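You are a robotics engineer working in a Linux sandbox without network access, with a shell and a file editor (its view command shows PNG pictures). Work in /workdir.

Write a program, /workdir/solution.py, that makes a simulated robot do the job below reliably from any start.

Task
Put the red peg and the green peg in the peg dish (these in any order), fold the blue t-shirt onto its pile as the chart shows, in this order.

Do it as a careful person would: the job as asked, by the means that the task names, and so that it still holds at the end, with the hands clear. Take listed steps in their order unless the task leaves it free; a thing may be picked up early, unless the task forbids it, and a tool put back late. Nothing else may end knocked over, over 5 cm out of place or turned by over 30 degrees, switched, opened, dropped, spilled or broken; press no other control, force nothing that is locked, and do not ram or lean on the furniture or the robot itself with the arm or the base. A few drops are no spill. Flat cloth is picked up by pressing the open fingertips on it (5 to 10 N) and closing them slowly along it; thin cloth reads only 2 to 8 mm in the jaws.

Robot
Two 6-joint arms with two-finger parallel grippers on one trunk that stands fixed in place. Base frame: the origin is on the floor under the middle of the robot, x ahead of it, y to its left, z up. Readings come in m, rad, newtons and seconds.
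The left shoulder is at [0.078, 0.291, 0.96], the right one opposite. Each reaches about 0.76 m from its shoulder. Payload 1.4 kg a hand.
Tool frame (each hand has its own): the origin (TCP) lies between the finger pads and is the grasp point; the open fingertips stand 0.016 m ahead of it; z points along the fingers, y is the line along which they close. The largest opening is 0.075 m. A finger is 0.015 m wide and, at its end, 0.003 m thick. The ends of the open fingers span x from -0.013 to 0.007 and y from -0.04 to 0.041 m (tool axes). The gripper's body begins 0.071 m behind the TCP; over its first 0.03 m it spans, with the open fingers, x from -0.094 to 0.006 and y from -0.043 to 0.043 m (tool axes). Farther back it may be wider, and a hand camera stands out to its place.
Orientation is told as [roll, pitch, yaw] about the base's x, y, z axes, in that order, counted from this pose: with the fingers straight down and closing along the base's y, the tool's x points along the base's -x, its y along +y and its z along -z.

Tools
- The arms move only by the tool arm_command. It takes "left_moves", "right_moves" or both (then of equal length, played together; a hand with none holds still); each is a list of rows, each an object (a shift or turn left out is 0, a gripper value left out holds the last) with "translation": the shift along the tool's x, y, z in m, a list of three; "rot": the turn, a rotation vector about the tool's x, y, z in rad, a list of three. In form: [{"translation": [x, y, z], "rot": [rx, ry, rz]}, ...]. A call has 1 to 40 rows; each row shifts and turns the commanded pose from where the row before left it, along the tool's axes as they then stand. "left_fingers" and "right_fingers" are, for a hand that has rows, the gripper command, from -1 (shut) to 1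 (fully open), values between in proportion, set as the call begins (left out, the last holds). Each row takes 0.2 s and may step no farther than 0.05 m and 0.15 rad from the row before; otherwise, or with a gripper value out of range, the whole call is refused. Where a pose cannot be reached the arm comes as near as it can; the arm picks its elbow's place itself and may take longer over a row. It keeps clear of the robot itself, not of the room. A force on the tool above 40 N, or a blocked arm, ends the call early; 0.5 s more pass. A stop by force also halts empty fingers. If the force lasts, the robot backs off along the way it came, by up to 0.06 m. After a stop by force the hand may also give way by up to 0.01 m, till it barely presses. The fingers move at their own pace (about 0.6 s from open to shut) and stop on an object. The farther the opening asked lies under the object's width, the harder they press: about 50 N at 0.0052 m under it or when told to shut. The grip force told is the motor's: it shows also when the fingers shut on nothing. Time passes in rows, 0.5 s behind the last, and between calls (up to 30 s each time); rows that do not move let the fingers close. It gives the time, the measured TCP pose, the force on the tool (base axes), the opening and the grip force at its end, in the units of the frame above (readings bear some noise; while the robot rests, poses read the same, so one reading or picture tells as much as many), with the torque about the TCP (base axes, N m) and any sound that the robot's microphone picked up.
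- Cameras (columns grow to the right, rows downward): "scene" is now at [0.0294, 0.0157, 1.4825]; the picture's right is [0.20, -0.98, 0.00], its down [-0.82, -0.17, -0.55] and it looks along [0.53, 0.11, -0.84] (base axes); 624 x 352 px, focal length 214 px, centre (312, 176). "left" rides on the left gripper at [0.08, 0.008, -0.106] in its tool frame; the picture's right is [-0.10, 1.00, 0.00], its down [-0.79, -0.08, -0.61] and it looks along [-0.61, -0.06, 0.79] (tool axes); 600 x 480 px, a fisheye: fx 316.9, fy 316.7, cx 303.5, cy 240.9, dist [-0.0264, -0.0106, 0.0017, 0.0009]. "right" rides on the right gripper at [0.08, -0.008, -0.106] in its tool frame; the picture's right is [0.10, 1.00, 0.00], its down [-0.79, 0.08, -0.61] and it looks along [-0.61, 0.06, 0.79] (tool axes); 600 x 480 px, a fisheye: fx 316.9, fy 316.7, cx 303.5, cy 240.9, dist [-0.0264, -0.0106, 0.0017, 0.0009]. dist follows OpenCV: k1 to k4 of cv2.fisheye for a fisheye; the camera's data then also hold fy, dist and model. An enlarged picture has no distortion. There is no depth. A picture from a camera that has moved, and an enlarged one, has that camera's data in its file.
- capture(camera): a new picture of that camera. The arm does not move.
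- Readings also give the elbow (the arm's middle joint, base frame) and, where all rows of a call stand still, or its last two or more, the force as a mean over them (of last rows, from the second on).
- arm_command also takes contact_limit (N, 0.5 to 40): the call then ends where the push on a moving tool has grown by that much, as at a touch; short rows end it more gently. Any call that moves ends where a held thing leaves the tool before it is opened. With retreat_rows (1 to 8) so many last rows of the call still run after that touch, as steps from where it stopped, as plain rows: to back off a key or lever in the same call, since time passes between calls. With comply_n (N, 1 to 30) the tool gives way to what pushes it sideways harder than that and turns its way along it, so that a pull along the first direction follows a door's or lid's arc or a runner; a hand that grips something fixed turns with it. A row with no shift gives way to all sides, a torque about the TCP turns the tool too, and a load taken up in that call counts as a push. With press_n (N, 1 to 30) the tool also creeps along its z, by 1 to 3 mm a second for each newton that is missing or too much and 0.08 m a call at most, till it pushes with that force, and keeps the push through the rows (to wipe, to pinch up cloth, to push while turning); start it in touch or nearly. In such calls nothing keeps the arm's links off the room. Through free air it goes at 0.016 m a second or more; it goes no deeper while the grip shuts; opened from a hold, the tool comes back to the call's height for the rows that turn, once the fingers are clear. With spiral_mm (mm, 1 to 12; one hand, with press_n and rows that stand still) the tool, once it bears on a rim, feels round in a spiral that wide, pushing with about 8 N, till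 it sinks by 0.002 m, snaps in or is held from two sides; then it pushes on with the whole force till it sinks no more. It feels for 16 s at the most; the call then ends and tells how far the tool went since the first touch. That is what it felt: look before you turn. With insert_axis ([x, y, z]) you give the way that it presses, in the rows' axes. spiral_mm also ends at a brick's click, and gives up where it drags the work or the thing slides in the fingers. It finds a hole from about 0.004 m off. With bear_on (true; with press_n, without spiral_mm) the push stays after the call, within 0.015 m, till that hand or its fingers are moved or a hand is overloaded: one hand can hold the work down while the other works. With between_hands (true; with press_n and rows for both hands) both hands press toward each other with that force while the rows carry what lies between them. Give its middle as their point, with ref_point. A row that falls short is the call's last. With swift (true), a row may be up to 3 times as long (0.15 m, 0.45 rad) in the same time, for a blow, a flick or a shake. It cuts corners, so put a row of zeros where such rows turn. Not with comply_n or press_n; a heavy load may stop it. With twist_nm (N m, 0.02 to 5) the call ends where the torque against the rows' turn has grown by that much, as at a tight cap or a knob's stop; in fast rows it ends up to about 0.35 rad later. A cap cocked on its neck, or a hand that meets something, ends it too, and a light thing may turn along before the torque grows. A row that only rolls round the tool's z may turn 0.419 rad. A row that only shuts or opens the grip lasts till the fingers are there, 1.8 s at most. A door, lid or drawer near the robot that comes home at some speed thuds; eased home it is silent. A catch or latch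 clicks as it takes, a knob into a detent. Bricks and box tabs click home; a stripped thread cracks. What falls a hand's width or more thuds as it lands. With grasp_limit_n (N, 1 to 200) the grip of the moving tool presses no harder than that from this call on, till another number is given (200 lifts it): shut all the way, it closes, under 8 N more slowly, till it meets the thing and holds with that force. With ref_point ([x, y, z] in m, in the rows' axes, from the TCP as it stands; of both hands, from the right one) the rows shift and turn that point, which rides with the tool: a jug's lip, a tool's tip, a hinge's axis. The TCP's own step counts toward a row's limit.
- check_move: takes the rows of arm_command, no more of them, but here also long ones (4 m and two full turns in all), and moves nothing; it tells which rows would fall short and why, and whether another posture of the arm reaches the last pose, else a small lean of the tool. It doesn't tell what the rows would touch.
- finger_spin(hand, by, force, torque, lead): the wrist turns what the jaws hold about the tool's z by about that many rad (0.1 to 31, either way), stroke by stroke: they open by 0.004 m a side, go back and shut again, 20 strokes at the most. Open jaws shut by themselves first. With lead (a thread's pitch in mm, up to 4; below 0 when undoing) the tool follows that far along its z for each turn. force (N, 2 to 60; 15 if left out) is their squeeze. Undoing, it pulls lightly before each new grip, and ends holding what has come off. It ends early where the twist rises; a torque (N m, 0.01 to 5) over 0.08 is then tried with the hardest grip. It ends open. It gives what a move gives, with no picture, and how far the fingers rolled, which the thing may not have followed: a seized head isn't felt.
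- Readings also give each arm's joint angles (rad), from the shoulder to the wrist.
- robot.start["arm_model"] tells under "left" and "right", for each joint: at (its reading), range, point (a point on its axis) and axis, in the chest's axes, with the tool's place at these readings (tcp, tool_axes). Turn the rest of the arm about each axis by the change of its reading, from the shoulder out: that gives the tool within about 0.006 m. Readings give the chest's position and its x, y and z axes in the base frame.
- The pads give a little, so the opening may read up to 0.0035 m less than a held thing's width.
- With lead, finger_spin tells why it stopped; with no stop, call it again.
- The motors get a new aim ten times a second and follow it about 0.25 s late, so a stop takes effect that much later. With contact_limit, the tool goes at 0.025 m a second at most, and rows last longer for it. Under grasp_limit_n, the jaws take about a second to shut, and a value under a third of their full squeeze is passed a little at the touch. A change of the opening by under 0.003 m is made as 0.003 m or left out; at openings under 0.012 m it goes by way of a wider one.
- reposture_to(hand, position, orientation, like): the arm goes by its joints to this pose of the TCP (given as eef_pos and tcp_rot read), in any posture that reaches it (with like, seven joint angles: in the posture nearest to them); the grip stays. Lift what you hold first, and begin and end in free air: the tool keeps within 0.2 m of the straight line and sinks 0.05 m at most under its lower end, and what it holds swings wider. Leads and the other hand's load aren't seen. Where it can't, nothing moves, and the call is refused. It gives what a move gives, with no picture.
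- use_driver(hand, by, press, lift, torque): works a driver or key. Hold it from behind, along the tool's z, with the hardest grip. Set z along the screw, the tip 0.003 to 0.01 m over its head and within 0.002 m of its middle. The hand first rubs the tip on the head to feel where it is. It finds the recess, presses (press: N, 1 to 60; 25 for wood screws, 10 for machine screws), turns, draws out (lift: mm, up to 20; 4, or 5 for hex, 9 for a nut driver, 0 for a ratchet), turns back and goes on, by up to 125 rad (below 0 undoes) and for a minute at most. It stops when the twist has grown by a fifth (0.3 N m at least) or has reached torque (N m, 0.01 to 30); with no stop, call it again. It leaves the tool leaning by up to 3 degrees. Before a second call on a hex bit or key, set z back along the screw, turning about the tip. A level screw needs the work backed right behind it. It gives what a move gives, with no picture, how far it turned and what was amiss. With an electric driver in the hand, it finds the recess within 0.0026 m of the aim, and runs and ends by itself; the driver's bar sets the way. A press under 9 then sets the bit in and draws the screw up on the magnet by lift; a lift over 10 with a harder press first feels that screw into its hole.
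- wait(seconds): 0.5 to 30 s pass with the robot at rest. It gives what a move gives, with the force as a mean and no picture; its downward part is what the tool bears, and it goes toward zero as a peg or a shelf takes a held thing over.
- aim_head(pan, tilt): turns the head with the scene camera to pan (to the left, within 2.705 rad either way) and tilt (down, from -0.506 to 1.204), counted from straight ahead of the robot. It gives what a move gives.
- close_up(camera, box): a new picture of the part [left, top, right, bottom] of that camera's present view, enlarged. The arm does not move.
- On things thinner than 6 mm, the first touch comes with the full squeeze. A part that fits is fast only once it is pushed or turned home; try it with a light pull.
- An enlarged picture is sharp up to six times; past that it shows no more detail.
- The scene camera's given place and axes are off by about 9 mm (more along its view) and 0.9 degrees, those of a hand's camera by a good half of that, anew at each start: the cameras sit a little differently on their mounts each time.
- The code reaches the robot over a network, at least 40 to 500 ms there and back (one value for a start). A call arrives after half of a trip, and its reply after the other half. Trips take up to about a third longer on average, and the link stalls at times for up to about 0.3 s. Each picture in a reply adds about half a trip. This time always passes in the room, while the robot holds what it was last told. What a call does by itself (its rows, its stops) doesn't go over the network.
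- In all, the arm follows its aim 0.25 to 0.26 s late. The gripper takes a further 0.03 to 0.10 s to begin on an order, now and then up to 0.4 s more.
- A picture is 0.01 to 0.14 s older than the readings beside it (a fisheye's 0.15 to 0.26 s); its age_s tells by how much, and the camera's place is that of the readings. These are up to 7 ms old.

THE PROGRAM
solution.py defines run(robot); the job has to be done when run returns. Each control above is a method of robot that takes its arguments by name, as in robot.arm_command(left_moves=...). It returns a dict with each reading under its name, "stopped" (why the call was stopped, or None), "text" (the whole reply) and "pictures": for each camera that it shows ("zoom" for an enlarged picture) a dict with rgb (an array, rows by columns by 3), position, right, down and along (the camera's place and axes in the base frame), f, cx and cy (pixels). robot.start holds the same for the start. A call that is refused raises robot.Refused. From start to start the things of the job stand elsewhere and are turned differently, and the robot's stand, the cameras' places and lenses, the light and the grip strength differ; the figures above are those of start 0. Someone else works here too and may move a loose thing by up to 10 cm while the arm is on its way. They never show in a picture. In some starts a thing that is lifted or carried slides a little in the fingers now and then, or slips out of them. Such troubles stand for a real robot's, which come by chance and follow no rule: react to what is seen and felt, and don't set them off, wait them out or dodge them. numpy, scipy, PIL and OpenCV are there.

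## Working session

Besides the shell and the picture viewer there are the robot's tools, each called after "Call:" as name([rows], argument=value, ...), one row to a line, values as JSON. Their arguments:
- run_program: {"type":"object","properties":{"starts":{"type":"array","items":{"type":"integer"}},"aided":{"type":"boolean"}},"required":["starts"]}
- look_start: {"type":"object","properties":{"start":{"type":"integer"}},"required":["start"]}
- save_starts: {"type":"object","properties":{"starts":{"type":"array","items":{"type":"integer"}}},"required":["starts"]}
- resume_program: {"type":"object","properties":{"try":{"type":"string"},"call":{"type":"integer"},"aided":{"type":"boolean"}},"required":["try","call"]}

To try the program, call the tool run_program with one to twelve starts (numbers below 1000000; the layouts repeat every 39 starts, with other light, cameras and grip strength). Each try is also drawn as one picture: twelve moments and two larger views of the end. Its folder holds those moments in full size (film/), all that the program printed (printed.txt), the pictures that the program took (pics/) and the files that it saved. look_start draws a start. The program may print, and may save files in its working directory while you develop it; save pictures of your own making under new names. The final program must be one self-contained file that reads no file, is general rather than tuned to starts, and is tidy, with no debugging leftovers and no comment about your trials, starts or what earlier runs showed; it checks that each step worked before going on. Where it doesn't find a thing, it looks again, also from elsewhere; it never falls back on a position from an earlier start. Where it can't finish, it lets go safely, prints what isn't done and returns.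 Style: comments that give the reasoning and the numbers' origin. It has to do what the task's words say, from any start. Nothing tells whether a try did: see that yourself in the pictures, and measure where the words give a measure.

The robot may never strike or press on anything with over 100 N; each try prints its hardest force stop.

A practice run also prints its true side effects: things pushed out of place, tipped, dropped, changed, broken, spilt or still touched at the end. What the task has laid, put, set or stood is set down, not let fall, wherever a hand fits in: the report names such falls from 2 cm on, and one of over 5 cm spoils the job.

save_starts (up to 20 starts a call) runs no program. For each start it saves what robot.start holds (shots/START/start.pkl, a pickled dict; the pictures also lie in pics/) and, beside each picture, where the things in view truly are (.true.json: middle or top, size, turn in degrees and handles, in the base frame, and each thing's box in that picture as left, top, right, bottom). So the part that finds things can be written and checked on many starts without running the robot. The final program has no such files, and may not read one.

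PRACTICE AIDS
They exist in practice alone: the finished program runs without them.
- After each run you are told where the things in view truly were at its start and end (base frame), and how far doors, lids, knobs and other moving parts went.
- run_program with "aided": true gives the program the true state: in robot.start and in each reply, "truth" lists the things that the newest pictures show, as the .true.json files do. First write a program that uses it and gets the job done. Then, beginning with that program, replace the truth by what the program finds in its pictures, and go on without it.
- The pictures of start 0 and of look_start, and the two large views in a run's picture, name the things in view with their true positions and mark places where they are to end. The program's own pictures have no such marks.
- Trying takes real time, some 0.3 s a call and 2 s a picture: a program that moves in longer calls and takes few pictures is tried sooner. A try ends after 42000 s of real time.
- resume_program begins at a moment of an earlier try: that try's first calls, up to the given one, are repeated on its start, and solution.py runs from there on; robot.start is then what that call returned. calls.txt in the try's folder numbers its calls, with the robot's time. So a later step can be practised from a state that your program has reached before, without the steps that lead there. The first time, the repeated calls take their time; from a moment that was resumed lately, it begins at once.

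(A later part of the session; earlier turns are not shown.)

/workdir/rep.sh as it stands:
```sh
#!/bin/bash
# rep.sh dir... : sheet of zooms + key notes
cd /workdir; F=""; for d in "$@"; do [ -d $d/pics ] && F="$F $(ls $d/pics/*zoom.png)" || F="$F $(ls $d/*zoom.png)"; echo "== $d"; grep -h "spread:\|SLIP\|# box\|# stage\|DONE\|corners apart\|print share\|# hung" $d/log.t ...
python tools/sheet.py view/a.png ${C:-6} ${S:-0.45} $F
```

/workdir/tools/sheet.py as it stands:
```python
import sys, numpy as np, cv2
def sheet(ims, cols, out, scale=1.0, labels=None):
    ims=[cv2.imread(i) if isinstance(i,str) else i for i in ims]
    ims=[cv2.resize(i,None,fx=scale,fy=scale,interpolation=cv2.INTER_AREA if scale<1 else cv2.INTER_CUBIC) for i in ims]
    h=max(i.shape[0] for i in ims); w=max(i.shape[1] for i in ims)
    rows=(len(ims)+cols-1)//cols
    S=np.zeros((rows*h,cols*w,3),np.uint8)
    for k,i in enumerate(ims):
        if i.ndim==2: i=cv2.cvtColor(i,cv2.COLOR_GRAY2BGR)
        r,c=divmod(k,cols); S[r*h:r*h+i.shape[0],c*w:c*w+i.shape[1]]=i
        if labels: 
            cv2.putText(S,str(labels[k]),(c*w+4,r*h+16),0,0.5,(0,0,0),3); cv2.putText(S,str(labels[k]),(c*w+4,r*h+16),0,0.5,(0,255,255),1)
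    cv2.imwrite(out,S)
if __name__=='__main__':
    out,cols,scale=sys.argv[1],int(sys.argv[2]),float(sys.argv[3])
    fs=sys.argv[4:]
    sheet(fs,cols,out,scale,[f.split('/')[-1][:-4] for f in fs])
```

```bash
cd /workdir && ls runs runs/017* runs/017*/pics | head -120; cat /tmp/emu/19/log.txt | grep -v "lag mm\|fault\|mount" | cut -c1-200 | head -90; ls /tmp/emu/19
```

```text
runs:
003_start6
004_start6
005_start0
005_start12
005_start16
005_start17
005_start21
005_start22
005_start23
005_start29
005_start3
005_start33
005_start36
005_start8
006_start2
006_start25
006_start4
006_start5
006_start6
006_start8
007_start2
007_start25
007_start32
007_start38
007_start4
007_start5
008_start1
008_start10
008_start14
008_start15
008_start7
008_start9
009_start1
009_start10
009_start14
009_start15
009_start7
009_start9
010_start11
010_start13
010_start18
010_start19
010_start2
010_start20
010_start24
010_start25
010_start26
010_start4
010_start5
010_start6
011_start20
011_start22
011_start27
011_start28
011_start30
011_start31
011_start32
011_start34
011_start35
011_start37
011_start38
011_start8
012_start13
012_start15
012_start19
012_start2
012_start20
012_start5
013_start2
014_start5
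015_start19
016_start19
017_start19

runs/017_start19:
calls.txt
film
film.png
log.txt
pics
printed.txt
solution.py

runs/017_start19/pics:
143_left.json
143_left.png
144_right.json
144_right.png
146_scene.json
146_scene.png
147_zoom.json
147_zoom.png
149_left.json
149_left.png
150_right.json
150_right.png
153_left.json
153_left.png
154_right.json
154_right.png
159_zoom.json
159_zoom.png
160_scene.json
160_scene.png
162_zoom.json
162_zoom.png
165_zoom.json
165_zoom.png
168_left.json
168_left.png
169_right.json
169_right.png
172_zoom.json
172_zoom.png
174_left.json
174_left.png
175_right.json
175_right.png
178_left.json
  1 t=None cpu 0.0 real 0 capture camera=left
  2 t=None cpu 0.0 real 0 capture camera=right
  3 t=2.3 cpu 0.0 real 0 arm_command left_moves=5 right_moves=5 swift=True
      l p=[0.163 0.474 1.041] F=[0.3, -2.9, 1.9] w=0.075
      r p=[ 0.163 -0.473  1.04 ] F=[0.9, -1.7, 0.9] w=0.075
  4 t=3.3 cpu 0.0 real 0 aim_head pan=0.0 tilt=1.0
  5 t=None cpu 0.0 real 0 capture camera=scene
   # stage [0.38 0.  ] -0.0 cost 0.0243
   # stage [0.38 0.  ] -0.0 cost 0.0243
  6 t=None cpu 0.7 real 0 close_up camera=scene box=[191, 141, 432, 273]
   # TRUE seen {'own_corners': [[0.538, 0.215, 0.741], [0.242, 0.215, 0.739], [0.258, -0.101, 0.652], [0.635, -0.098, 0.742]], 'neck': [0.39, -0.215, 0.742], 'lies_open': None, 'top_z': np.float64(0.7
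   # fold line 0.408 seam 0.242
  7 t=6.4 cpu 0.1 real 0 arm_command left_moves=9 left_fingers=0.07 right_moves=9 right_fingers=0.07 swift=True
      l p=[0.476 0.193 0.829] F=[0.1, -0.2, -0.7] w=0.04
      r p=[ 0.475 -0.176  0.824] F=[0.5, -1.4, -0.3] w=0.04
  8 t=None cpu 0.0 real 0 capture camera=left
   # shift [0.002 0.002] misfit 0.0204
   # pinch 0 [0.475 0.192] closing 0.4111 tilt 0.0
  9 t=None cpu 0.1 real 0 capture camera=right
   # shift [0.012 0.   ] misfit 0.0145
   # pinch 1 [ 0.478 -0.174] closing -179.5889 tilt 0.0
 10 t=8.9 cpu 0.1 real 0 arm_command left_moves=6 right_moves=6
      l p=[0.479 0.192 0.762] F=[-0.7, 0.0, 6.2] w=0.04
      r p=[ 0.488 -0.173  0.759] F=[3.2, -0.9, 6.7] w=0.04
 11 t=10.2 cpu 0.0 real 1 arm_command left_moves=3 left_fingers=-1.0 right_moves=3 right_fingers=-1.0
      l p=[0.48  0.188 0.762] F=[-1.3, 0.1, 7.1] w=0.0032
      r p=[ 0.489 -0.169  0.759] F=[2.9, 0.9, 5.8] w=0.0032
 12 t=None cpu 0.0 real 0 capture camera=left
 13 t=None cpu 0.0 real 0 capture camera=right
 14 t=12.7 cpu 0.0 real 1 arm_command left_moves=6 right_moves=6 swift=True
      l p=[0.638 0.179 1.132] F=[-1.4, 1.2, -1.0] w=0.0032
      r p=[ 0.639 -0.177  1.126] F=[-1.6, 0.8, -0.7] w=0.0032
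 15 t=None cpu 0.0 real 0 close_up camera=scene box=[157, 12, 465, 185]
   # TRUE hung {'own_corners': [[0.687, 0.196, 1.096], [0.671, 0.208, 0.891], [0.636, -0.108, 0.786], [0.677, -0.12, 0.972]], 'neck': [0.662, -0.211, 1.035], 'lies_open': None, 'top_z': np.float64(1.1
 16 t=15.5 cpu 0.1 real 1 arm_command left_moves=9 right_moves=9 swift=True
      l p=[0.284 0.174 0.766] F=[0.6, 0.2, -2.5] w=0.0032
      r p=[ 0.281 -0.175  0.763] F=[-0.0, -1.9, -1.1] w=0.0032
 17 t=None cpu 0.0 real 0 close_up camera=scene box=[202, 161, 422, 285]
   # TRUE down {'own_corners': [[0.3, 0.196, 0.761], [0.486, 0.197, 0.741], [0.575, -0.123, 0.741], [0.413, -0.126, 0.746]], 'neck': [0.323, -0.226, 0.742], 'lies_open': None, 'top_z': np.float64(0.77
 18 t=17.1 cpu 0.0 real 1 arm_command left_moves=3 left_fingers=-0.33 right_moves=3 right_fingers=-0.33
      l p=[0.283 0.176 0.766] F=[0.6, 1.1, 1.1] w=0.025
      r p=[ 0.28  -0.177  0.764] F=[-0.9, -0.7, 0.9] w=0.025
 19 t=18.2 cpu 0.0 real 0 arm_command left_moves=2 right_moves=2
      l p=[0.281 0.177 0.81 ] F=[-0.5, 1.0, 0.9] w=0.025
      r p=[ 0.276 -0.177  0.809] F=[0.5, 1.0, 1.4] w=0.025
 20 t=None cpu 0.0 real 0 capture camera=left
 21 t=None cpu 0.0 real 0 capture camera=right
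 22 t=21.5 cpu 0.0 real 0 arm_command left_moves=10 right_moves=10 swift=True
      l p=[0.161 0.47  1.042] F=[-2.2, 2.9, 0.4] w=0.025
      r p=[ 0.161 -0.469  1.041] F=[0.8, 0.1, -2.1] w=0.025
 23 t=None cpu 0.0 real 0 close_up camera=scene box=[191, 141, 432, 273]
   # TRUE seen {'own_corners': [[0.311, 0.183, 0.747], [0.486, 0.196, 0.741], [0.575, -0.122, 0.741], [0.418, -0.12, 0.746]], 'neck': [0.324, -0.225, 0.743], 'lies_open': None, 'top_z': np.float64(0.7
   # spread: area 0.094 length 0.4279 span 0.3006 widths [0.207 0.211] straight 0.338 neat False hem skew 1.069
 24 t=24.5 cpu 0.1 real 0 arm_command left_moves=10 left_fingers=0.07 right_moves=10 right_fingers=0.07 swift=True
      l p=[0.458 0.169 0.828] F=[2.2, 2.0, 1.3] w=0.04
      r p=[ 0.542 -0.125  0.824] F=[0.9, -0.8, 0.6] w=0.04
 25 t=None cpu 0.0 real 0 capture camera=left
   # shift [0.005 0.001] misfit 0.0217
   # pinch 0 [0.456 0.167] closing -1.8987 tilt 0.0
 26 t=None cpu 0.1 real 0 capture camera=right
   # shift [0.014 0.   ] misfit 0.0131
   # pinch 1 [ 0.54  -0.124] closing 88.1013 tilt 0.225
 27 t=27.2 cpu 0.1 real 0 arm_command left_moves=7 right_moves=7
      l p=[0.464 0.166 0.762] F=[-2.0, 2.9, 7.2] w=0.04
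      r p=[ 0.546 -0.122  0.756] F=[-0.7, 6.6, 6.1] w=0.04
 28 t=28.5 cpu 0.0 real 1 arm_command left_moves=3 left_fingers=-1.0 right_moves=3 right_fingers=-1.0
      l p=[0.466 0.163 0.762] F=[1.6, 0.4, 8.9] w=0.0032
      r p=[ 0.545 -0.119  0.756] F=[0.5, 3.1, 10.6] w=0.0032
 29 t=None cpu 0.0 real 0 capture camera=left
 30 t=None cpu 0.0 real 0 capture camera=right
   # far way 0 -0.0317
   # far way 1 0.1593
 31 t=31.2 cpu 0.0 real 1 arm_command left_moves=7 right_moves=7
      l p=[0.496 0.157 0.777] F=[-0.1, 1.9, 2.3] w=0.0032
      r p=[ 0.384 -0.11   0.77 ] F=[0.6, -0.7, 1.7] w=0.0032
 32 t=None cpu 0.0 real 0 close_up camera=scene box=[195, 115, 415, 239]
   # TRUE down {'own_corners': [[0.364, 0.207, 0.749], [0.517, 0.182, 0.753], [0.404, -0.109, 0.772], [0.428, -0.108, 0.75]], 'neck': [0.31, -0.19, 0.747], 'lies_open': None, 'top_z': np.float64(0.783
 33 t=32.8 cpu 0.0 real 1 arm_command left_moves=3 left_fingers=0.07 right_moves=3 right_fingers=0.07
      l p=[0.497 0.161 0.777] F=[0.6, 0.9, -0.6] w=0.04
      r p=[ 0.38  -0.115  0.767] F=[4.1, -2.1, 3.5] w=0.04
 34 t=33.9 cpu 0.0 real 1 arm_command left_moves=2 right_moves=2
      l p=[0.497 0.161 0.826] F=[0.5, 1.3, -0.4] w=0.04
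      r p=[ 0.379 -0.115  0.815] F=[0.2, -3.8, -0.8] w=0.04
 35 t=None cpu 0.0 real 0 capture camera=left
 36 t=None cpu 0.0 real 0 capture camera=right
 37 t=37.0 cpu 0.0 real 0 arm_command left_moves=9 right_moves=9 swift=True
      l p=[0.162 0.474 1.04 ] F=[3.7, 1.2, -0.4] w=0.04
      r p=[ 0.161 -0.469  1.038] F=[0.8, -2.3, 1.8] w=0.04
 38 t=None cpu 0.0 real 0 close_up camera=scene box=[191, 141, 432, 273]
   # TRUE seen {'own_corners': [[0.365, 0.205, 0.749], [0.542, 0.18, 0.741], [0.378, -0.051, 0.763], [0.427, -0.108, 0.745]], 'neck': [0.31, -0.193, 0.747], 'lies_open': None, 'top_z': np.float64(0.77
001_left.png
001_right.png
001_scene.png
002_left.png
003_right.png
006_scene.png
007_zoom.png
009_left.png
010_right.png
013_left.png
014_right.png
016_zoom.png
018_zoom.png
021_left.png
022_right.png
024_zoom.png
026_left.png
027_right.png
030_left.png
031_right.png
033_zoom.png
036_left.png
037_right.png
039_zoom.png
041_left.png
042_right.png
045_left.png
046_right.png
049_left.png
050_right.png
052_scene.png
log.txt
```

```bash
cd /workdir && cat sim/emu.py sim/cloth.py
```

```text
# local stand-in for the robot: soft arms, pegs, cloth, simple pictures
import numpy as np, cv2, json, os, sys, pickle, time
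sys.path[:0] = ['/workdir/sim', '/workdir/tools']
from draw import *
import cloth, prog
from scipy.spatial.transform import Rotation as Rot
G = {}; prog.use(G, 'c'); forward, inverse, HANDS, DOWN, BOTH, STIFF = (G[k] for k in ('forward', 'inverse', 'HANDS', 'DOWN', 'BOTH', 'STIFFNESS'))
QLO = np.array([-2.583, -1.536, 0.035, -1.536, 0.035, -2.059]); QHI = np.array([3.019, 2.059, 3.054, 1.536, 3.107, 2.059])
def Rz(a): return Rot.from_euler('z', a).as_matrix()
LAYOUTS = pickle.load(open('/workdir/sim/layouts.pkl', 'rb')) if os.path.exists('/workdir/sim/layouts.pkl') else {}
class Emu:
    class Refused(Exception): pass
    def __init__(s, n, out=None, shirt='heap', live=True, **cp):
        s.L = L = pickle.loads(pickle.dumps(LAYOUTS[n % 39])); s.rg = rg = np.random.default_rng(n); s.out = out; s.n = 0; s.t = 0.0; s.live = live; s.awake = 0.0; s.wake = 0; s.notes = []
        s.st0 = pickle.load(open(f'/workdir/shots/{n % 39}/start.pkl', 'rb'))
        s.cmd = [(np.array(s.st0[h + '_eef_pos']), Rot.from_euler('xyz', s.st0[h + '_tcp_rot']).as_matrix() @ DOWN) for h in HANDS]
        s.qc = np.array([inverse(h, *s.cmd[h]) for h in BOTH]); s.q = s.qc.copy(); s.qf = s.qc.copy(); s.ql = s.qc.copy()
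        s.off = rg.normal(size=(2, 6)) * [0.005, 0.006, 0.008, 0.025, 0.025, 0.03]; s.sag = rg.normal(size=(2, 6, 6)) * 0.003
        s.lo = -np.array([5, 11, 18, 5, 9, 7]) * 1e-3 * rg.uniform(0.6, 1.3, (2, 6)); s.hi = np.array([4, 17, 7, 14, 6, 7]) * 1e-3 * rg.uniform(0.6, 1.3, (2, 6))
        s.w = np.full(2, 0.075); s.wc = s.w.copy(); s.F = np.zeros((2, 3)); s.pull = np.zeros((2, 3)); s.hold = [None, None]; s.pan, s.tilt = s.st0['head pan, tilt']
        s.cerr = {c: (rg.normal(size=3) * (0.0055 if c == 'scene' else 0.003), Rot.from_rotvec(rg.normal(size=3) * (0.009 if c == 'scene' else 0.005)).as_matrix()) for c in ('scene', 'left', 'right')}
        s.pegs = [[np.r_[p[:2], 0.748], Rz(p[2])] for p in L['pegs']]
        s.cl = Cloth(**cp); s.setboxes(); c = L['heap']
        if isinstance(shirt, str):
            X = np.load('/workdir/sim/heap.npy'); s.cl.x[:, :3] = X @ Rz(c[2]).T + [c[0], c[1], 0]
        elif isinstance(shirt, tuple): s.cl.place(np.array(shirt[:2]), shirt[2], *shirt[3:]); s.cl.settle(0.2)
        s.start = s.reply(); s.start['pictures'] = {c: s.picture(c) for c in ('scene', 'left', 'right')}; s.start['truth'] = s.truth()
    def setboxes(s):
        L = s.L; a, d = L['front']; u = np.array([np.cos(a), np.sin(a), 0]); s.table = (u * (d + 0.39) + [0, 0, 0.72], (0.78, 1.7, 0.04), a)
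        s.pile = (np.r_[L['pile'][:2], 0.761], (0.189, 0.229, 0.042), L['pile'][2]); c = L['chart']; s.chart = (np.r_[np.array(c[:2]) + 0.05 * np.array([np.cos(c[2]), np.sin(c[2])]), 0.87], (0.02, 0.42, 0.26), c[2])
        s.cl.boxes([s.table, s.pile, (np.r_[L['dish'][:2], 0.755], (0.13, 0.12, 0.03), L['dish'][2]), s.chart, ((-0.1, 0, 0.885), (0.514, 0.82, 0.02), 0)])
    def true(s, q=None):
        q = s.q if q is None else q; return forward(BOTH, q + s.off + np.einsum('hij,hj->hi', s.sag, q - [0, .6, 1.6, .7, 1.57, 0]))
    def truth(s):
        X = s.cl.x[:, :3].astype(float)
        return [dict(name='blue t-shirt', centre=X.mean(0).round(3).tolist(), top_z=round(X[:, 2].max(), 3), own_corners=[X[KEY[k]].round(3).tolist() for k in ('H1', 'H2', 'S2', 'S1')], neck=((X[KEY['N1']] + X[KEY['N2']]) / 2).round(3).tolist())]
    def reply(s, stopped=None):
        p, R, _ = forward(BOTH, s.q); r = dict(t=round(s.t, 1), stopped=stopped, text=stopped or '', pictures={}); s.n += 1
        for h, k in enumerate(HANDS):
            r[k + '_eef_pos'] = p[h].round(4).tolist(); r[k + '_tcp_rot'] = Rot.from_matrix(R[h] @ DOWN.T).as_euler('xyz').round(3).tolist()
            r[k + '_contact_force'] = (s.F[h] + s.rg.normal(size=3) * 1.5).round(1).tolist(); r[k + '_gripper_width'] = round(float(s.w[h]), 4)
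        return r
    def inside(s, box, p, m=0.0): return np.all(abs(Rz(box[2]).T @ (p - box[0]))[:2] < np.array(box[1][:2]) / 2 + m)
    def floor(s, p): return 0.782 if s.inside(s.pile, p) else 0.74 if s.inside(s.table, p) else 0.0
    def say(s, m):
        if not s.notes or s.notes[-1][1] != m: s.notes.append((round(s.t, 1), m))
    def tick(s):
        dt = 0.05; s.t += dt; old = s.true(); s.ql += (s.qc - s.ql) * 0.3; s.qf = np.clip(s.qf, s.ql - s.hi, s.ql - s.lo); q = s.qf.copy(); s.F[:] = 0
        for h in BOTH:
            z = forward(h, q[h] + 1e-4 * np.vstack([np.zeros(6), np.eye(6)]))[0]; q[h] += ((z[1:] - z[0]) / 1e-4) @ s.pull[h] / STIFF * 0.5
        s.pull *= 0.8
        p, R, B = s.true(q); tip = p + 0.016 * R[..., 2]
        for h in BOTH:
            pen = s.floor(tip[h]) + 0.001 + 0.007 * abs(R[h, 2, 0]) - tip[h, 2]
            if pen > 0:
                z = forward(h, q[h] + 1e-4 * np.vstack([np.zeros(6), np.eye(6)]))[0][:, 2]; J = (z[1:] - z[0]) / 1e-4; f = pen / (J @ (J / STIFF)); q[h] += f * J / STIFF; s.F[h, 2] = f
                if s.floor(tip[h]) > 0.75 and f > 3: s.say('pressed on the pile')
            if B[h, 2:, 2].min() - 0.018 < 0.738: s.say('body on the table')
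            for b in B[h, :3]:
                if s.inside(s.chart, b, 0.01) and b[2] < 1.0: s.say('hit the chart')
        s.q = q; p, R, B = s.true(); w0 = s.w.copy(); A = []
        if G2['arm_gaps'](B[0], B[1]).min() < -0.004: s.say('arms meet')
        for h in BOTH:
            tip = p[h] + 0.016 * R[h, :, 2]; H = s.hold[h]
            if H is None and s.wc[h] < 0.005 and s.w[h] > 0.012: H = s.hold[h] = s.grab(h, p[h], R[h])
            s.w[h] += np.clip(max(s.wc[h], H['w'] if H else 0) - s.w[h], -0.125 * dt, 0.125 * dt)
            if H and s.wc[h] > 0.005 and s.w[h] > H['w'] + 0.004:
                if 'peg' in H:
                    g = s.pegs[H['peg']]; s.say(f'peg let go {1000 * (g[0][2] - 0.748):.0f} mm up'); g[0][2] = 0.75; g[1] = Rz(np.arctan2(g[1][1, 0], g[1][0, 0]))
                s.hold[h] = H = None
            if H and 'peg' in H: s.pegs[H['peg']] = [p[h] + R[h] @ H['p'], R[h] @ H['R']]
            if H and 'ai' in H:
                f = lambda w: np.clip((H['w0'] - w) / (H['w0'] - H['w']), 0, 1); loc = lambda k: H['a'] + (H['b'] - H['a']) * [k, k, np.sqrt(max(0, 1 - (1 - k) ** 2))]
                A.append((H['ai'], H['aw'], old[0][h] + loc(f(w0[h])) @ old[1][h].T, p[h] + loc(f(s.w[h])) @ R[h].T))
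        if A: s.wake = 12
        if s.wake and s.live:
            s.awake += dt
            if A:
                ai, aw, a0, a1 = (np.concatenate([a[k] for a in A]) for k in range(4)); a0, a1 = v4(a0), v4(a1); ai = np.ascontiguousarray(ai.ravel(), 'i'); aw = v4(aw)
                for k in range(5): s.cl.step(ai, aw, a0 + (a1 - a0) * np.float32(k / 5), a0 + (a1 - a0) * np.float32((k + 1) / 5))
            else: s.cl.settle(dt)
            s.wake -= 1 if s.cl.vmax < 0.05 else 0.3; s.wake = max(s.wake, 0)
            if len(A) == 2:
                uv = [UV[a[0]].mean((0, 1)) for a in A]; d = np.linalg.norm(p[0] + 0.012 * R[0, :, 2] - p[1] - 0.012 * R[1, :, 2]); over = d - (np.linalg.norm(uv[0] - uv[1]) - 0.012)
                if over > 0: u = (p[1] - p[0]) / d; s.F[0] += u * over * 250; s.F[1] -= u * over * 250; s.pull += 0.2 * np.array([u, -u]) * over * 400
                if over > 0.05: s.say('overstretched')
        if s.out and s.wake and round(s.t * 20) % 20 == 0 and os.environ.get('FILM'): cv2.imwrite(f'{s.out}/film_{s.t:05.0f}.png', s.render(look(np.array([1.1, -0.5, 1.35]), (0.38, 0, 0.85), 480, 480, 360), 480, 360, chart=False)[..., ::-1])
    def grab(s, h, p, R):
        for k, (c, Q) in enumerate(s.pegs):
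            d = R.T @ (c - p)
            u = R.T @ Q[:, 0]; e = d + u * np.clip(-(d - [0, 0, 0.008]) @ u, -0.03, 0.03)
            if abs(e[1]) < s.w[h] / 2 - 0.004 and abs(e[0]) < 0.01 and -0.02 < e[2] < 0.02:
                d[1] = 0; return dict(peg=k, p=d, R=R.T @ Q, w=0.016)
        tip = p + 0.016 * R[:, 2]; w = s.w[h]; us = np.linspace(-0.5, 0.5, 9) * w
        if tip[2] > s.floor(tip) + 0.012: return None
        on = [u for u in us if s.cl.hits(tip + u * R[:, 1])]
        if len(on) < 3 or s.F[h, 2] < 1.5: s.say('pinch missed'); return None
        ai, aw, a, b, nl = [], [], [], [], []; span = (on[-1] - on[0]) * 0.75
        for f in (-1, -0.45, 0.45, 1):
            for dx in (-0.003, 0.003):
                o = tip + ((on[0] + on[-1]) / 2 + f * span * 0.48) * R[:, 1] + dx * R[:, 0]; hit = s.cl.hits(o); nl.append(len(hit))
                for j, (t, wt, z) in enumerate(hit):
                    ai.append(T[t]); aw.append([*wt, 0.3]); a.append(R.T @ (np.r_[o[:2], z] - p)); b.append([dx, np.sign(f) * (j + 0.55) * s.cl.th, 0.016 - 0.003 - (1 - abs(f)) * span / 2])
        return dict(ai=np.array(ai), aw=np.array(aw), a=np.array(a), b=np.array(b), w0=w, w=min(0.0016 * np.mean(nl), 0.011))
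    def arm_command(s, **kw):
        k = 3 if kw.get('swift') else 1; n = max(len(kw.get(h + '_moves', [])) for h in HANDS); assert 1 <= n <= 40; s.idle(0.2)
        for h, name in enumerate(HANDS):
            if name + '_fingers' in kw: assert -1 <= kw[name + '_fingers'] <= 1; s.wc[h] = (kw[name + '_fingers'] + 1) * 0.0375
        for i in range(n):
            q0 = s.qc.copy(); q1 = q0.copy()
            for h, name in enumerate(HANDS):
                if name + '_moves' not in kw: continue
                r = kw[name + '_moves'][i]; assert np.linalg.norm(r['translation']) <= 0.05 * k and np.linalg.norm(r['rot']) <= 0.15 * k, r
                p, R = s.cmd[h]; s.cmd[h] = (p + R @ r['translation'], R @ Rot.from_rotvec(r['rot']).as_matrix()); q1[h] = np.clip(inverse(h, *s.cmd[h]), QLO, QHI)
                e = forward(h, q1[h])
                if np.linalg.norm(e[0] - s.cmd[h][0]) > 0.002 or abs(e[1] - s.cmd[h][1]).max() > 0.02: s.say('out of reach')
            for j in range(4): s.qc = q0 + (q1 - q0) * (j + 1) / 4; s.tick()
        s.idle(0.5)
        while n == 1 and any(abs(max(s.wc[h], s.hold[h]['w'] if s.hold[h] else 0) - s.w[h]) > 1e-4 for h in BOTH): s.tick()
        return s.reply()
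    def idle(s, t):
        for _ in range(round(t * 20)): s.tick()
    def wait(s, seconds): s.idle(seconds); return s.reply()
    def aim_head(s, pan, tilt): s.pan, s.tilt = pan, tilt; s.idle(1); return s.reply()
    def reposture_to(s, hand, position, orientation, like=None):
        h = HANDS.index(hand); s.cmd[h] = (np.array(position), Rot.from_euler('xyz', orientation).as_matrix() @ DOWN); s.qc[h] = inverse(h, *s.cmd[h]); s.idle(2); return s.reply()
    def render(s, c, W, H, chart=True):
        cv = Canvas(c, W, H); L = s.L; I = np.eye(3)
        cv.box(s.table[0], s.table[1], Rz(s.table[2]), (222, 190, 150), 0.04); cv.box(s.pile[0], s.pile[1], Rz(s.pile[2]), None, 0.02, 10)
        if chart:
            R = Rz(s.chart[2]) @ Rot.from_euler('y', 0.35).as_matrix(); cv.box(s.chart[0], (0.003, 0.42, 0.275), R, (400, 400, 400))
            for k in range(9): cv.box(s.chart[0] + R @ [-0.003, 0, 0.026 * (k - 4)], (0.002, 0.36, 0.003), R, (150, 150, 150))
        d = np.r_[L['dish'][:2], 0.742]; R = Rz(L['dish'][2]); Y = (215, 195, 35); cv.box(d, (0.13, 0.12, 0.004), R, Y)
        for g in (-1, 1): cv.box(d + R @ [0.063 * g, 0, 0.013], (0.004, 0.12, 0.03), R, Y); cv.box(d + R @ [0, 0.058 * g, 0.013], (0.13, 0.004, 0.03), R, Y)
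        for (p, R), col in zip(s.pegs, [(170, 30, 25), (40, 130, 35)]): cv.box(p, (0.072, 0.017, 0.016), R, col)
        D = (42, 42, 44); cv.box(np.array([-0.1, 0, 0.885]), (0.514, 0.82, 0.02), I, D); P, RR, B = s.true()
        for h in BOTH:
            p, R = P[h], RR[h]; cv.box(p + R @ [-0.044, 0, -0.086], (0.1, 0.09, 0.03), R, D, 0.015); cv.box(p + R @ [-0.044, 0, -0.15], (0.06, 0.06, 0.1), R, D, 0.02)
            for g in (-1, 1):
                y = s.w[h] / 2; V = np.array([[x, g * (y + dy), z] for z, xs, t in ((0.016, (-0.005, 0.005), 0.003), (-0.071, (-0.06, 0.005), 0.035)) for x in xs for dy in (0, t)])
                cv.add(p + V @ R.T, np.array([[0, 1, 3], [0, 3, 2], [0, 1, 5], [0, 5, 4], [2, 3, 7], [2, 7, 6], [0, 2, 6], [0, 6, 4], [1, 3, 7], [1, 7, 5]]), np.tile(D, (8, 1)))
            for a, b, col in ((G['WAIST'][h], B[h, -5], (235, 235, 235)), (B[h, -5], B[h, -1], (235, 235, 235)), (B[h, -1], B[h, 10], D)):
                u = (b - a) / np.linalg.norm(b - a); v = np.cross(u, [0.01, 0.02, 1]); v /= np.linalg.norm(v); cv.box((a + b) / 2, (np.linalg.norm(b - a) + 0.04, 0.07, 0.07), np.array([u, v, np.cross(u, v)]).T, col)
        cv.cloth(s.cl.x); return cv.image()
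    def picture(s, cam, box=None):
        if cam == 'scene':
            a = np.array([np.cos(s.pan) * np.cos(s.tilt), np.sin(s.pan) * np.cos(s.tilt), -np.sin(s.tilt)]); r = np.array([np.sin(s.pan), -np.cos(s.pan), 0]); W, H = 624, 352
            c = dict(position=np.array([0.03, 0.0, 1.482]), along=a, right=r, down=np.cross(a, r), f=s.st0['pictures']['scene']['f'], cx=312., cy=176.); t = dict(c)
            if box is not None:
                k = min(W / (box[2] - box[0]), H / (box[3] - box[1])); c.update(f=c['f'] * k, cx=(c['cx'] - (box[0] + box[2]) / 2) * k + W / 2, cy=(c['cy'] - (box[1] + box[3]) / 2) * k + H / 2); t = dict(c)
            t['position'] = c['position'] + s.cerr[cam][0]
            for k in ('along', 'right', 'down'): t[k] = s.cerr[cam][1] @ c[k]
        else:
            h = HANDS.index(cam); c0 = s.st0['pictures'][cam]; W, H = 600, 480; c = {k: v for k, v in c0.items() if k != 'rgb'}; t = dict(c)
            p0, R0 = np.array(s.st0[cam + '_eef_pos']), Rot.from_euler('xyz', s.st0[cam + '_tcp_rot']).as_matrix() @ DOWN
            for o, (p, R, _), e in ((c, forward(BOTH, s.q), (0, np.eye(3))), (t, s.true(), s.cerr[cam])):
                o['position'] = p[h] + R[h] @ (R0.T @ (c0['position'] - p0) + e[0])
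                for k in ('along', 'right', 'down'): o[k] = R[h] @ e[1] @ R0.T @ c0[k]
        c['rgb'] = np.clip(cv2.GaussianBlur(s.render(t, W, H), (0, 0), 0.6) + s.rg.normal(size=(H, W, 3)) * 2, 0, 255).astype(np.uint8)
        if s.out: cv2.imwrite(f"{s.out}/{s.n:03d}_{cam if box is None else 'zoom'}.png", c['rgb'][..., ::-1])
        return c
    def capture(s, camera): s.idle(0.3); s.n += 1; r = dict(text='', stopped=None); r['pictures'] = {camera: s.picture(camera)}; r['truth'] = s.truth(); return r
    def close_up(s, camera, box): s.idle(0.3); s.n += 1; r = dict(text='', stopped=None); r['pictures'] = {'zoom': s.picture(camera, box)}; r['truth'] = s.truth(); return r
G2 = {}; prog.use(G2, 'c')
if __name__ == '__main__':
    src = open(os.environ.get('SOL', '/workdir/solution.py')).read()
    for n in map(int, sys.argv[1:]):
        out = os.environ.get('OUT', f'/tmp/emu/{n}'); os.system(f'rm -rf {out}; mkdir -p {out}'); os.chdir(out); t = time.time()
        e = Emu(n, out, **eval(os.environ.get('EMU', '{}'))); g = {'EMU': e}; exec(compile(src, 'solution.py', 'exec'), g); g['run'](e); e.idle(1); e.capture('scene')
        log = open('log.txt').read() if os.path.exists('log.txt') else ''
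        print(n, f't={e.t:.0f} awake {e.awake:.0f} calls {e.n} real {time.time() - t:.0f}', e.notes, 'pegs', [int(1000 * np.linalg.norm(p[0][:2] - e.L['dish'][:2])) for p in e.pegs], log[log.index('Traceback'):][-int(os.environ.get('TB', 400)):] if 'Traceback' in log else '', flush=True)
import numpy as np, cv2, os, sys
from scipy.spatial import Delaunay
sys.path.insert(0, os.path.dirname(__file__)); import jit
HM = float(os.environ.get('HM', 0.016))
K = jit.build(open(os.path.dirname(os.path.abspath(__file__)) + '/kern.src').read(), HMESH=HM)
PAT = dict(H=(0.148, 0.0), A=(0.15, 0.255), L=(0.19, 0.235), S=(0.245, 0.313), P=(0.137, 0.39), N=(0.054, 0.43))
def seg(P):
    out = []
    for a, b in zip(P[:-1], P[1:]):
        a, b = np.array(a), np.array(b); n = max(1, round(np.linalg.norm(b - a) / HM)); out += [a + (b - a) * k / n for k in range(n)]
    return out + [np.array(P[-1])]
def mesh():
    p = PAT; mir = lambda L: [q * [-1, 1] for q in L]
    s1, s2 = seg([p['H'], p['A'], p['L']]), seg([p['S'], p['P'], p['N']])
    seam = s1 + s2 + mir(s1) + mir(s2); UV = list(seam); T = []; lay = []; side = [0] * len(seam); H = []
    for k, dip in enumerate((0.05, 0.018)):
        a = np.linspace(0, np.pi, 13 if k == 0 else 10)[1:-1]
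        neck = list(np.stack([p['N'][0] * np.cos(a), p['N'][1] - dip * np.sin(a)], 1)); cuff = seg([p['L'], p['S']])[1:-1]; hem = seg([np.array(p['H']) * [-1, 1], p['H']])[1:-1]
        ring = np.array(s1 + cuff + s2 + neck + mir(s1 + cuff + s2)[::-1] + hem); r = (ring * 1000).astype('f')
        g = np.array([((i + 0.5 * (j % 2)) * HM, j * HM * 0.866) for i in range(-60, 60) for j in range(-60, 60)]); an = (0.0, np.pi / 2)[k]
        g = g @ np.array([[np.cos(an), np.sin(an)], [-np.sin(an), np.cos(an)]]) + [0, 0.2]
        g = [q for q in g if cv2.pointPolygonTest(r, tuple(q * 1000), True) > HM * 550]
        own = cuff + mir(cuff) + neck + hem + g; ids = np.r_[np.arange(len(seam)), len(UV) + np.arange(len(own))]; UV += own; side += [1 - 2 * k] * len(own)
        for it in range(6):
            Q = np.array(UV)[ids]; t = Delaunay(Q).simplices
            ar = (lambda u, w: u[:, 0] * w[:, 1] - u[:, 1] * w[:, 0])(Q[t[:, 1]] - Q[t[:, 0]], Q[t[:, 2]] - Q[t[:, 0]])
            t = t[np.array([cv2.pointPolygonTest(r, tuple(Q[u].mean(0) * 1000), True) > 0.5 for u in t]) & (abs(ar) > 1e-6)]
            if it < 5:
                S = np.zeros_like(Q); c = np.zeros(len(Q))
                for j in range(3): np.add.at(S, t[:, j], Q[t].mean(1)); np.add.at(c, t[:, j], 1)
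                for j in range(len(Q) - len(g), len(Q)): UV[ids[j]] = S[j] / c[j]
        t = ids[t]; t = t if k == 0 else t[:, ::-1]; T += list(t); lay += [k] * len(t); D = {}
        for u in t:
            for j in range(3): D[u[j], u[(j + 1) % 3]] = u[(j + 2) % 3]
        H += [(a, b, c, D[b, a]) for (a, b), c in D.items() if a < b and (b, a) in D]
    T = np.array(T, 'i'); E = np.unique(np.sort(np.r_[T[:, :2], T[:, 1:], T[:, ::2]], 1), axis=0)
    E = E[np.random.default_rng(0).permutation(len(E))]
    return np.array(UV), T, np.ascontiguousarray(E, 'i'), np.array(H, 'i'), np.array(side), np.array(lay)
UV, T, E, H, SIDE, LAY = mesh()
def clusters(P):
    def split(ix):
        if len(ix) <= 16: return [np.r_[ix, np.repeat(ix[:1], 16 - len(ix))]]
        o = ix[np.argsort(P[ix, np.argmax(np.ptp(P[ix], axis=0))], kind='stable')]; h = (len(ix) + 15) // 16 // 2 * 16
        return split(o[:h]) + split(o[h:])
    return np.concatenate(split(np.arange(len(P)))).astype('i')
_P = np.c_[UV, (SIDE > 0) * 0.1]; VC = clusters(_P); _c = clusters(np.c_[UV[E].mean(1), (SIDE[E].max(1) > 0) * 0.1]); EC = E[_c].copy()
EO = np.full((len(E), 2), -1, 'i'); _ix = {tuple(e): k for k, e in enumerate(E)}
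for _t in T:
    for _j in range(3): _k = _ix[tuple(sorted((_t[_j], _t[(_j + 1) % 3])))]; EO[_k, int(EO[_k, 0] >= 0)] = _t[(_j + 2) % 3]
EO = EO[_c].copy()
KEY = {k + s: int(np.argmin(np.linalg.norm(UV - np.array(q) * [m, 1], axis=1))) for k, q in PAT.items() for s, m in (('1', -1), ('2', 1))}
def v4(a): a = np.atleast_2d(a); o = np.zeros((len(a), 4), 'f'); o[:, :a.shape[1]] = a; return o
class Cloth:
    soft = 0.0; icm = 15.0; due = 0; loose = False; th = 0.0016; mu = 0.5; mut = 0.4; Lb = 0.016; yld = 0.3; air = 0.7; ks = 300.0; kc = 5.0; rho = 0.16
    def __init__(s, **kw):
        s.__dict__.update(kw); n = s.n = len(UV)
        s.x = v4(np.c_[UV, SIDE * s.th * 0.55]); s.v = np.zeros_like(s.x); s.xo = s.v.copy(); s.acc = s.v.copy()
        s.L0 = np.linalg.norm(UV[E[:, 0]] - UV[E[:, 1]], axis=1).astype('f'); s.rest = np.zeros(len(H), 'f')
        s.mass = s.rho * HM * HM * 0.866; s.cap = 120000
        s.P = np.zeros(len(VC) * 4, 'f'); s.Q = np.zeros(len(EC) * 8, 'f'); s.pb = np.full(96 * 16, 99, 'f'); s.qb = np.full(96 * 64, 99, 'f')
        s.ci = np.zeros(4 * s.cap, 'i'); s.cw = np.zeros((s.cap, 4), 'f'); s.cn = s.cw.copy(); s.boxes([((0.5, 0, 0.72), (3, 3, 0.04), 0)]); s.grips = {}; s.deep = np.zeros(s.cap, 'i'); s.uv = v4(np.c_[UV, SIDE]); s.vn = s.v.copy(); s.hk = np.zeros(1 << 19, 'i'); s.hv = np.zeros((1 << 19, 4), 'f'); s.tick = s.cnt = 0; s.mark = np.zeros(n, 'i'); s.G = s.v.copy()
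    def boxes(s, B):
        r = 0.006
        s.box = np.array([q for c, z, a in B for q in ([*c, r + 0.001], [*(np.array(z) / 2 - r), 0], [np.cos(a), np.sin(a), 0, 0])], 'f'); s.push = np.zeros((len(B), 4), 'f')
    def place(s, xy, ang, down=True, z=0.7425):
        m = -1 if down else 1; c, n = np.cos(ang - np.pi / 2), np.sin(ang - np.pi / 2)
        s.x[:, :2] = (UV * [m, 1] - [0, 0.215]) @ np.array([[c, n], [-n, c]]) + xy; s.x[:, 2] = z + m * SIDE * s.th * 0.55; s.v[:] = 0; s.rest[:] = 0
    def hits(s, xy):
        """(triangle, weights, z) of every layer over a point of the table, lowest first."""
        X = s.x[T][:, :, :3].astype(float); a, b, c = X[:, 0], X[:, 1], X[:, 2]; cr = lambda u, w: u[:, 0] * w[:, 1] - u[:, 1] * w[:, 0]
        A = cr(b - a, c - a); A = np.where(abs(A) < 1e-9, 1e-9, A); p = xy[:2] - a[:, :2]; wb = cr(p, c - a) / A; wc = cr(b - a, p) / A; wa = 1 - wb - wc
        return sorted([(k, np.array([wa[k], wb[k], wc[k]]), wa[k] * a[k, 2] + wb[k] * b[k, 2] + wc[k] * c[k, 2]) for k in np.flatnonzero((wa >= 0) & (wb >= 0) & (wc >= 0))], key=lambda h: h[2])
    def step(s, ai=None, aw=None, a0=None, a1=None):
        """10 ms"""
        if ai is None: ai = np.zeros(3, 'i'); aw = a0 = a1 = np.zeros((0, 4), 'f')
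        kb = s.rho * 9.81 * s.Lb**3 * 1.155; dt = 0.01 / 12; al = 1 / (2 + s.mass / (s.ks * dt * dt))
        for k in range(3):
            s.due -= 1
            if s.due <= 0:
                s.vmax = K.fastest(s.n, s.v); s.due = int(np.clip(0.9 / (s.vmax + 0.05), 1, 4)); s.tick += 1
                s.m = K.detect(s.x, s.v, len(T), T, len(VC) // 16, VC, len(EC) // 16, EC, s.th, s.due * 0.004, s.P, s.Q, s.pb, s.qb, s.ci, s.cw, s.cn, s.cap)
                if s.tick % (2 if s.cnt else 12) == 0: s.cnt = K.tangles(s.n, s.x, len(T), T, len(EC) // 16, EC, EO, s.Q, s.qb, s.mark, s.G)
                K.normals(s.n, s.x, len(T), T, s.vn); s.flips = K.sides(s.m, s.ci, s.cw, s.cn, s.x, s.uv, s.vn, s.hk, s.hv, s.tick, s.th, s.deep)
                if s.cnt and s.loose: s.m = K.drop(s.m, s.ci, s.cw, s.cn, s.mark, s.deep)
            for j in (2 * k, 2 * k + 1):
                K.forces(s.n, s.x, s.v, s.acc, len(H), H, s.rest, kb, s.soft, s.yld, kb * 0.002, len(T), T, s.air, s.mass)
                if s.cnt: s.acc += s.G * s.icm
                K.substeps(2, dt, s.n, s.x, s.v, s.xo, s.acc, len(E), E, s.L0, al, 1 / (2 + s.mass / (s.kc * dt * dt)), s.m, s.ci, s.cw, s.cn, s.th, s.mu, len(aw), ai, aw, a0 + (a1 - a0) * np.float32(j / 6), a0 + (a1 - a0) * np.float32((j + 1) / 6), len(s.box) // 3, s.box, s.push, s.mut, s.deep)
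    def settle(s, t):
        for _ in range(round(t * 100)): s.step()
    def carry(s, ids, way, times):
        """simple test drive: vertices ids follow the waypoints"""
        ai = np.repeat(np.array(ids, 'i'), 3); aw = v4([[1, 0, 0, 1]] * len(ids)); p = s.x[ids].copy()
        for q, t in zip(way, times):
            q = v4(q); n = round(t * 100)
            for k in range(n): s.step(ai, aw, p + (q - p) * np.float32(k / n), p + (q - p) * np.float32((k + 1) / n))
            p = q
```

```bash
cd /workdir && cat /tmp/h_fold_017.py | sed -n '/def faces_robot/,/def lay_out/p;/def fold_shirt/,$p'; tail -22 runs/017_start19/solution.py; grep -v "lag mm\|fault\|mount" runs/017_start19/log.txt | cut -c1-260 | head -75; rm -f view/a.png; C=4 S=0.52 ./rep.sh runs/017_start19
```

```text
def faces_robot(body):
    """Whether the head sees the print of the shirt that hangs between the hands."""
    view, shares = body.scene(), np.linspace(0, 1, 100)[:, None]
    line = body.tip(LEFT) + shares * (body.tip(RIGHT) - body.tip(LEFT))
    pixels = view.pixels(line - np.linspace(0.03, 0.27, 70)[:, None, None] * UP)
    columns, rows = np.moveaxis(np.clip(pixels, 0, np.array(view.blue.shape[::-1]) - 1).astype(int), -1, 0)
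    note('print share', view.sun[rows, columns].mean())  #dev
    return view.sun[rows, columns].mean() > 0.003


def lay_out(body, table, stage, sleeve_hand, beyond):
def fold_shirt(body, table):
    stage, sleeve_hand = Stage(table), None
    sleeve_hand = globals().get('KNOWN')  #dev
    for _ in range(ROUNDS):
        try:
            picks = None
            if sleeve_hand is not None:
                cloth = find_shirt(body, table, stage.middle)[1]
                picks = far_corners(cloth, stage.out, sleeve_hand)
            if picks:
                seam, out, _ = straight_side(cloth, stage.out)
                beyond = {hand: np.clip((point - seam) @ out, -0.03, 0.06) for hand, point in pinch(body, cloth, picks).items()}
            else:
                sleeve_hand, beyond = take_a_side(body, table, stage), None
            if not lay_out(body, table, stage, sleeve_hand, beyond):
                continue
            shirt = Spread(find_shirt(body, table, stage.middle, 0.005)[1], stage, sleeve_hand)
            if shirt.neat or GO_ON:
                fold_far_side(body, shirt)
                up = fold_in_half(body, find_shirt(body, table, stage.middle, 0.01)[1], shirt.up)
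                body.last_seen = stage.middle
                put_on_pile(body, table, up)
                body.scene(MAP_POINTS[grown(table.pile, 0.06)][::50])
                return
        except Slip as slip:
            note('SLIP', slip)  #dev
            held = [hand for hand in BOTH if 0.001 < body.opening(hand) < 0.03 and body.tip(hand)[2] > TABLE + 0.03]
            if held:
                carry(body, {hand: [at_height(stage.at(0.1, 0.08 * SIDE[hand]), max(body.tip(hand)[2], TABLE + 0.1)),
                                    at_height(stage.at(0.0, 0.15 * SIDE[hand]), TABLE + 0.06)] for hand in held})
            let_go(body, BOTH)
            body.park()
    raise Trouble('the shirt is not folded')
_fs = find_shirt
def find_shirt(body, table, *a):
    r = _fs(body, table, *a); tell(body, 'seen'); return r
PEEK = False
def peek(body, hands):
    if PEEK:
        for h in hands: body.robot.capture(camera=HANDS[h])
def resumed(robot):
    robot.start = dict(robot.start); robot.start['pictures'] = {h: robot.capture(camera=h)['pictures'][h] for h in HANDS}
    return Body(robot)
ROUNDS, GO_ON, PEEK, CAP = 1, True, True, 120
HEM_INSET, HEM_CLOSING, LOOP, NEAR_LOOP, FLAP_LEAN = 0.015, 0.0, (0.015, 0.035), (0.015, 0.025), 0.0
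NECK_INSET, NECK_OPENING, NECK_END, NECK_LEAN = 0.02, 0.04, 0.03, 0.6
SIDE_INSET, SIDE_SHORT, SIDE_OPENING, TOW_HIGH = 0.02, 0.01, 0.04, 0.04
KNOWN = RIGHT
def main(robot):
    if "EMU" in globals():
        for k, p in enumerate(EMU.pegs): p[0][:2] = np.array(EMU.L['dish'][:2]) + [0, 0.04 * k - 0.02]
    body = resumed(robot); table = Table(body)
    if "EMU" in globals():
        st = Stage(table); EMU.cl.place(st.at(0.01), bearing(SIDE[KNOWN] * st.along), False); EMU.cl.settle(0.2)
    fold_shirt(body, table); note('ALL DONE')
  1 t=None cpu 0.0 real 3 capture camera=left
  2 t=None cpu 0.0 real 3 capture camera=right
  3 t=169.3 cpu 0.0 real 3 aim_head pan=0.0 tilt=1.0
  4 t=None cpu 0.0 real 1 capture camera=scene
   # stage [0.38 0.  ] -0.0 cost 0.0243
  5 t=None cpu 0.4 real 4 close_up camera=scene box=[191, 141, 432, 273]
   # TRUE seen {'own_corners': [[0.491, 0.173, 0.742], [0.277, 0.215, 0.749], [0.31, -0.132, 0.745], [0.551, -0.153, 0.744]], 'neck': [0.301, -0.215, 0.742], 'lies_open': 0.74, 'top_z': 0.769} tips [0.163 0.474 1.024] [ 0.162 -0.474  1.022]
   # corners apart 0.3178 area 0.1126
  6 t=173.2 cpu 0.1 real 11 arm_command left_moves=9 left_fingers=0.07 right_moves=9 right_fingers=0.07 swift=True
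      l p=[0.503 0.146 0.831] F=[-9.0, 2.3, -0.6] w=0.04
      r p=[ 0.527 -0.147  0.83 ] F=[6.0, 2.2, 0.2] w=0.04
  7 t=None cpu 0.0 real 2 capture camera=left
   # shift [-0.012  0.   ] misfit 0.0186
   # pinch 0 [0.492 0.146] closing 90.0 tilt 0.0
  8 t=None cpu 0.1 real 2 capture camera=right
   # shift [-0.014  0.008] misfit 0.0301
   # pinch 1 [ 0.528 -0.16 ] closing 167.1429 tilt 0.0
  9 t=176.3 cpu 0.1 real 36 arm_command left_moves=7 right_moves=7
      l p=[0.484 0.151 0.757] F=[4.2, -1.0, 8.5] w=0.04
      r p=[ 0.512 -0.149  0.757] F=[-6.9, -2.6, 5.3] w=0.04
 10 t=177.9 cpu 0.0 real 40 arm_command left_moves=3 left_fingers=-1.0 right_moves=3 right_fingers=-1.0
      l p=[0.483 0.151 0.757] F=[3.5, -1.6, 7.7] w=0.0041
      r p=[ 0.51  -0.148  0.757] F=[-3.3, -2.7, 5.0] w=0.003
 11 t=None cpu 0.0 real 7 capture camera=left
 12 t=None cpu 0.0 real 11 capture camera=right
 13 t=180.8 cpu 0.0 real 49 arm_command left_moves=7 right_moves=7 swift=True
      l p=[0.631 0.154 1.193] F=[0.2, -0.2, -0.4] w=0.0037
      r p=[ 0.629 -0.146  1.184] F=[-0.5, -0.1, -0.6] w=0.0026
 14 t=181.9 cpu 0.0 real 19 arm_command left_moves=1 right_moves=1 swift=True
      l p=[0.636 0.168 1.169] F=[-3.3, 0.1, -0.9] w=0.0041
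      r p=[ 0.632 -0.161  1.172] F=[1.9, 2.2, 1.0] w=0.0026
   # spread 0.2999 gain 0.0287 of 0.04
 15 t=183.0 cpu 0.0 real 16 arm_command left_moves=1 right_moves=1 swift=True
      l p=[0.636 0.175 1.168] F=[4.8, -3.6, 1.3] w=0.0041
      r p=[ 0.63  -0.168  1.169] F=[5.1, 3.6, 2.3] w=0.0026
   # spread 0.3286 gain 0.014 of 0.04
 16 t=None cpu 0.0 real 5 close_up camera=scene box=[155, 7, 463, 181]
   # TRUE hung {'own_corners': [[0.658, 0.171, 1.166], [0.646, 0.218, 0.855], [0.613, -0.062, 0.747], [0.666, -0.158, 1.162]], 'neck': [0.661, -0.151, 0.947], 'lies_open': 0.12, 'top_z': 1.18} tips [0.651 0.173 1.161] [ 0.642 -0.16   1.161]
 17 t=None cpu 0.0 real 8 capture camera=scene
   # print share 0.013
 18 t=186.5 cpu 0.1 real 57 arm_command left_moves=10 right_moves=10 swift=True
      l p=[0.286 0.183 0.805] F=[-0.4, 0.0, 0.2] w=0.0041
      r p=[ 0.279 -0.132  0.867] F=[2.6, 2.5, -0.7] w=0.0026
 19 t=None cpu 0.0 real 6 close_up camera=scene box=[191, 141, 432, 273]
   # TRUE seen {'own_corners': [[0.287, 0.187, 0.781], [0.503, 0.235, 0.742], [0.59, -0.092, 0.741], [0.282, -0.143, 0.828]], 'neck': [0.361, -0.174, 0.742], 'lies_open': 0.73, 'top_z': 0.857} tips [0.276 0.187 0.794] [ 0.269 -0.13   0.855]
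   # far seam 0.1434 -0.0383 seen 0.136
   # near fold 0 beyond -0.0126 short 0.0361 edge 0.1434
   # near fold 1 beyond 0.0461 short 0.0902 edge 0.1434
 20 t=188.5 cpu 0.1 real 43 arm_command left_moves=4 right_moves=4
      l p=[0.31  0.186 0.793] F=[1.4, -0.8, -0.6] w=0.0041
      r p=[ 0.341 -0.124  0.797] F=[-2.8, -0.1, 1.2] w=0.0026
 21 t=189.6 cpu 0.0 real 25 arm_command left_moves=2 right_moves=2
      l p=[0.316 0.187 0.768] F=[3.1, -2.7, 1.1] w=0.0037
      r p=[ 0.356 -0.124  0.775] F=[-1.5, 1.0, 1.2] w=0.0026
 22 t=None cpu 0.0 real 6 close_up camera=scene box=[192, 144, 412, 268]
   # TRUE down {'own_corners': [[0.324, 0.188, 0.745], [0.503, 0.236, 0.742], [0.59, -0.092, 0.741], [0.36, -0.13, 0.744]], 'neck': [0.363, -0.176, 0.742], 'lies_open': 0.7, 'top_z': 0.788} tips [0.31  0.188 0.753] [ 0.354 -0.125  0.759]
 23 t=191.3 cpu 0.0 real 28 arm_command left_moves=3 left_fingers=0.07 right_moves=3 right_fingers=0.07
      l p=[0.315 0.188 0.768] F=[3.3, -1.0, -1.3] w=0.04
      r p=[ 0.355 -0.127  0.773] F=[-1.3, -0.9, 1.3] w=0.0396
 24 t=192.4 cpu 0.0 real 18 arm_command left_moves=2 right_moves=2
      l p=[0.321 0.186 0.821] F=[1.2, -0.7, -1.7] w=0.04
      r p=[ 0.356 -0.124  0.827] F=[0.9, 0.2, -1.6] w=0.0396
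 25 t=None cpu 0.0 real 6 capture camera=left
 26 t=None cpu 0.0 real 2 capture camera=right
 27 t=195.5 cpu 0.0 real 5 arm_command left_moves=8 right_moves=8 swift=True
      l p=[0.161 0.471 1.048] F=[1.4, -0.1, 0.2] w=0.04
      r p=[ 0.161 -0.47   1.042] F=[2.1, -2.0, 3.0] w=0.0396
 28 t=None cpu 0.0 real 1 close_up camera=scene box=[191, 141, 432, 273]
   # TRUE seen {'own_corners': [[0.326, 0.19, 0.746], [0.503, 0.236, 0.742], [0.59, -0.092, 0.741], [0.356, -0.128, 0.746]], 'neck': [0.362, -0.176, 0.742], 'lies_open': 0.71, 'top_z': 0.786} tips [0.163 0.474 1.033] [ 0.162 -0.473  1.027]
   # spread: area 0.1079 length 0.4251 span 0.3384 widths [0.247 0.249] straight 0.36 neat True hem skew -1.2319
 29 t=198.7 cpu 0.1 real 10 arm_command left_moves=10 left_fingers=0.07 right_moves=10 right_fingers=0.07 swift=True
      l p=[0.498 0.206 0.829] F=[-6.1, 1.8, 0.0] w=0.04
      r p=[ 0.565 -0.074  0.835] F=[-8.4, -3.1, -1.3] w=0.0396
 30 t=None cpu 0.0 real 3 capture camera=left
   # shift [-0.01  0.  ] misfit 0.0187
== runs/017_start19
stage [0.38 0.  ] -0.0 cost 0.0243|corners apart 0.3178 area 0.1126|print share 0.013|spread: area 0.1079 length 0.4251 span 0.3384 widths [0.247 0.249] straight 0.36 neat True hem skew -1.2319|ALL DONE|
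```

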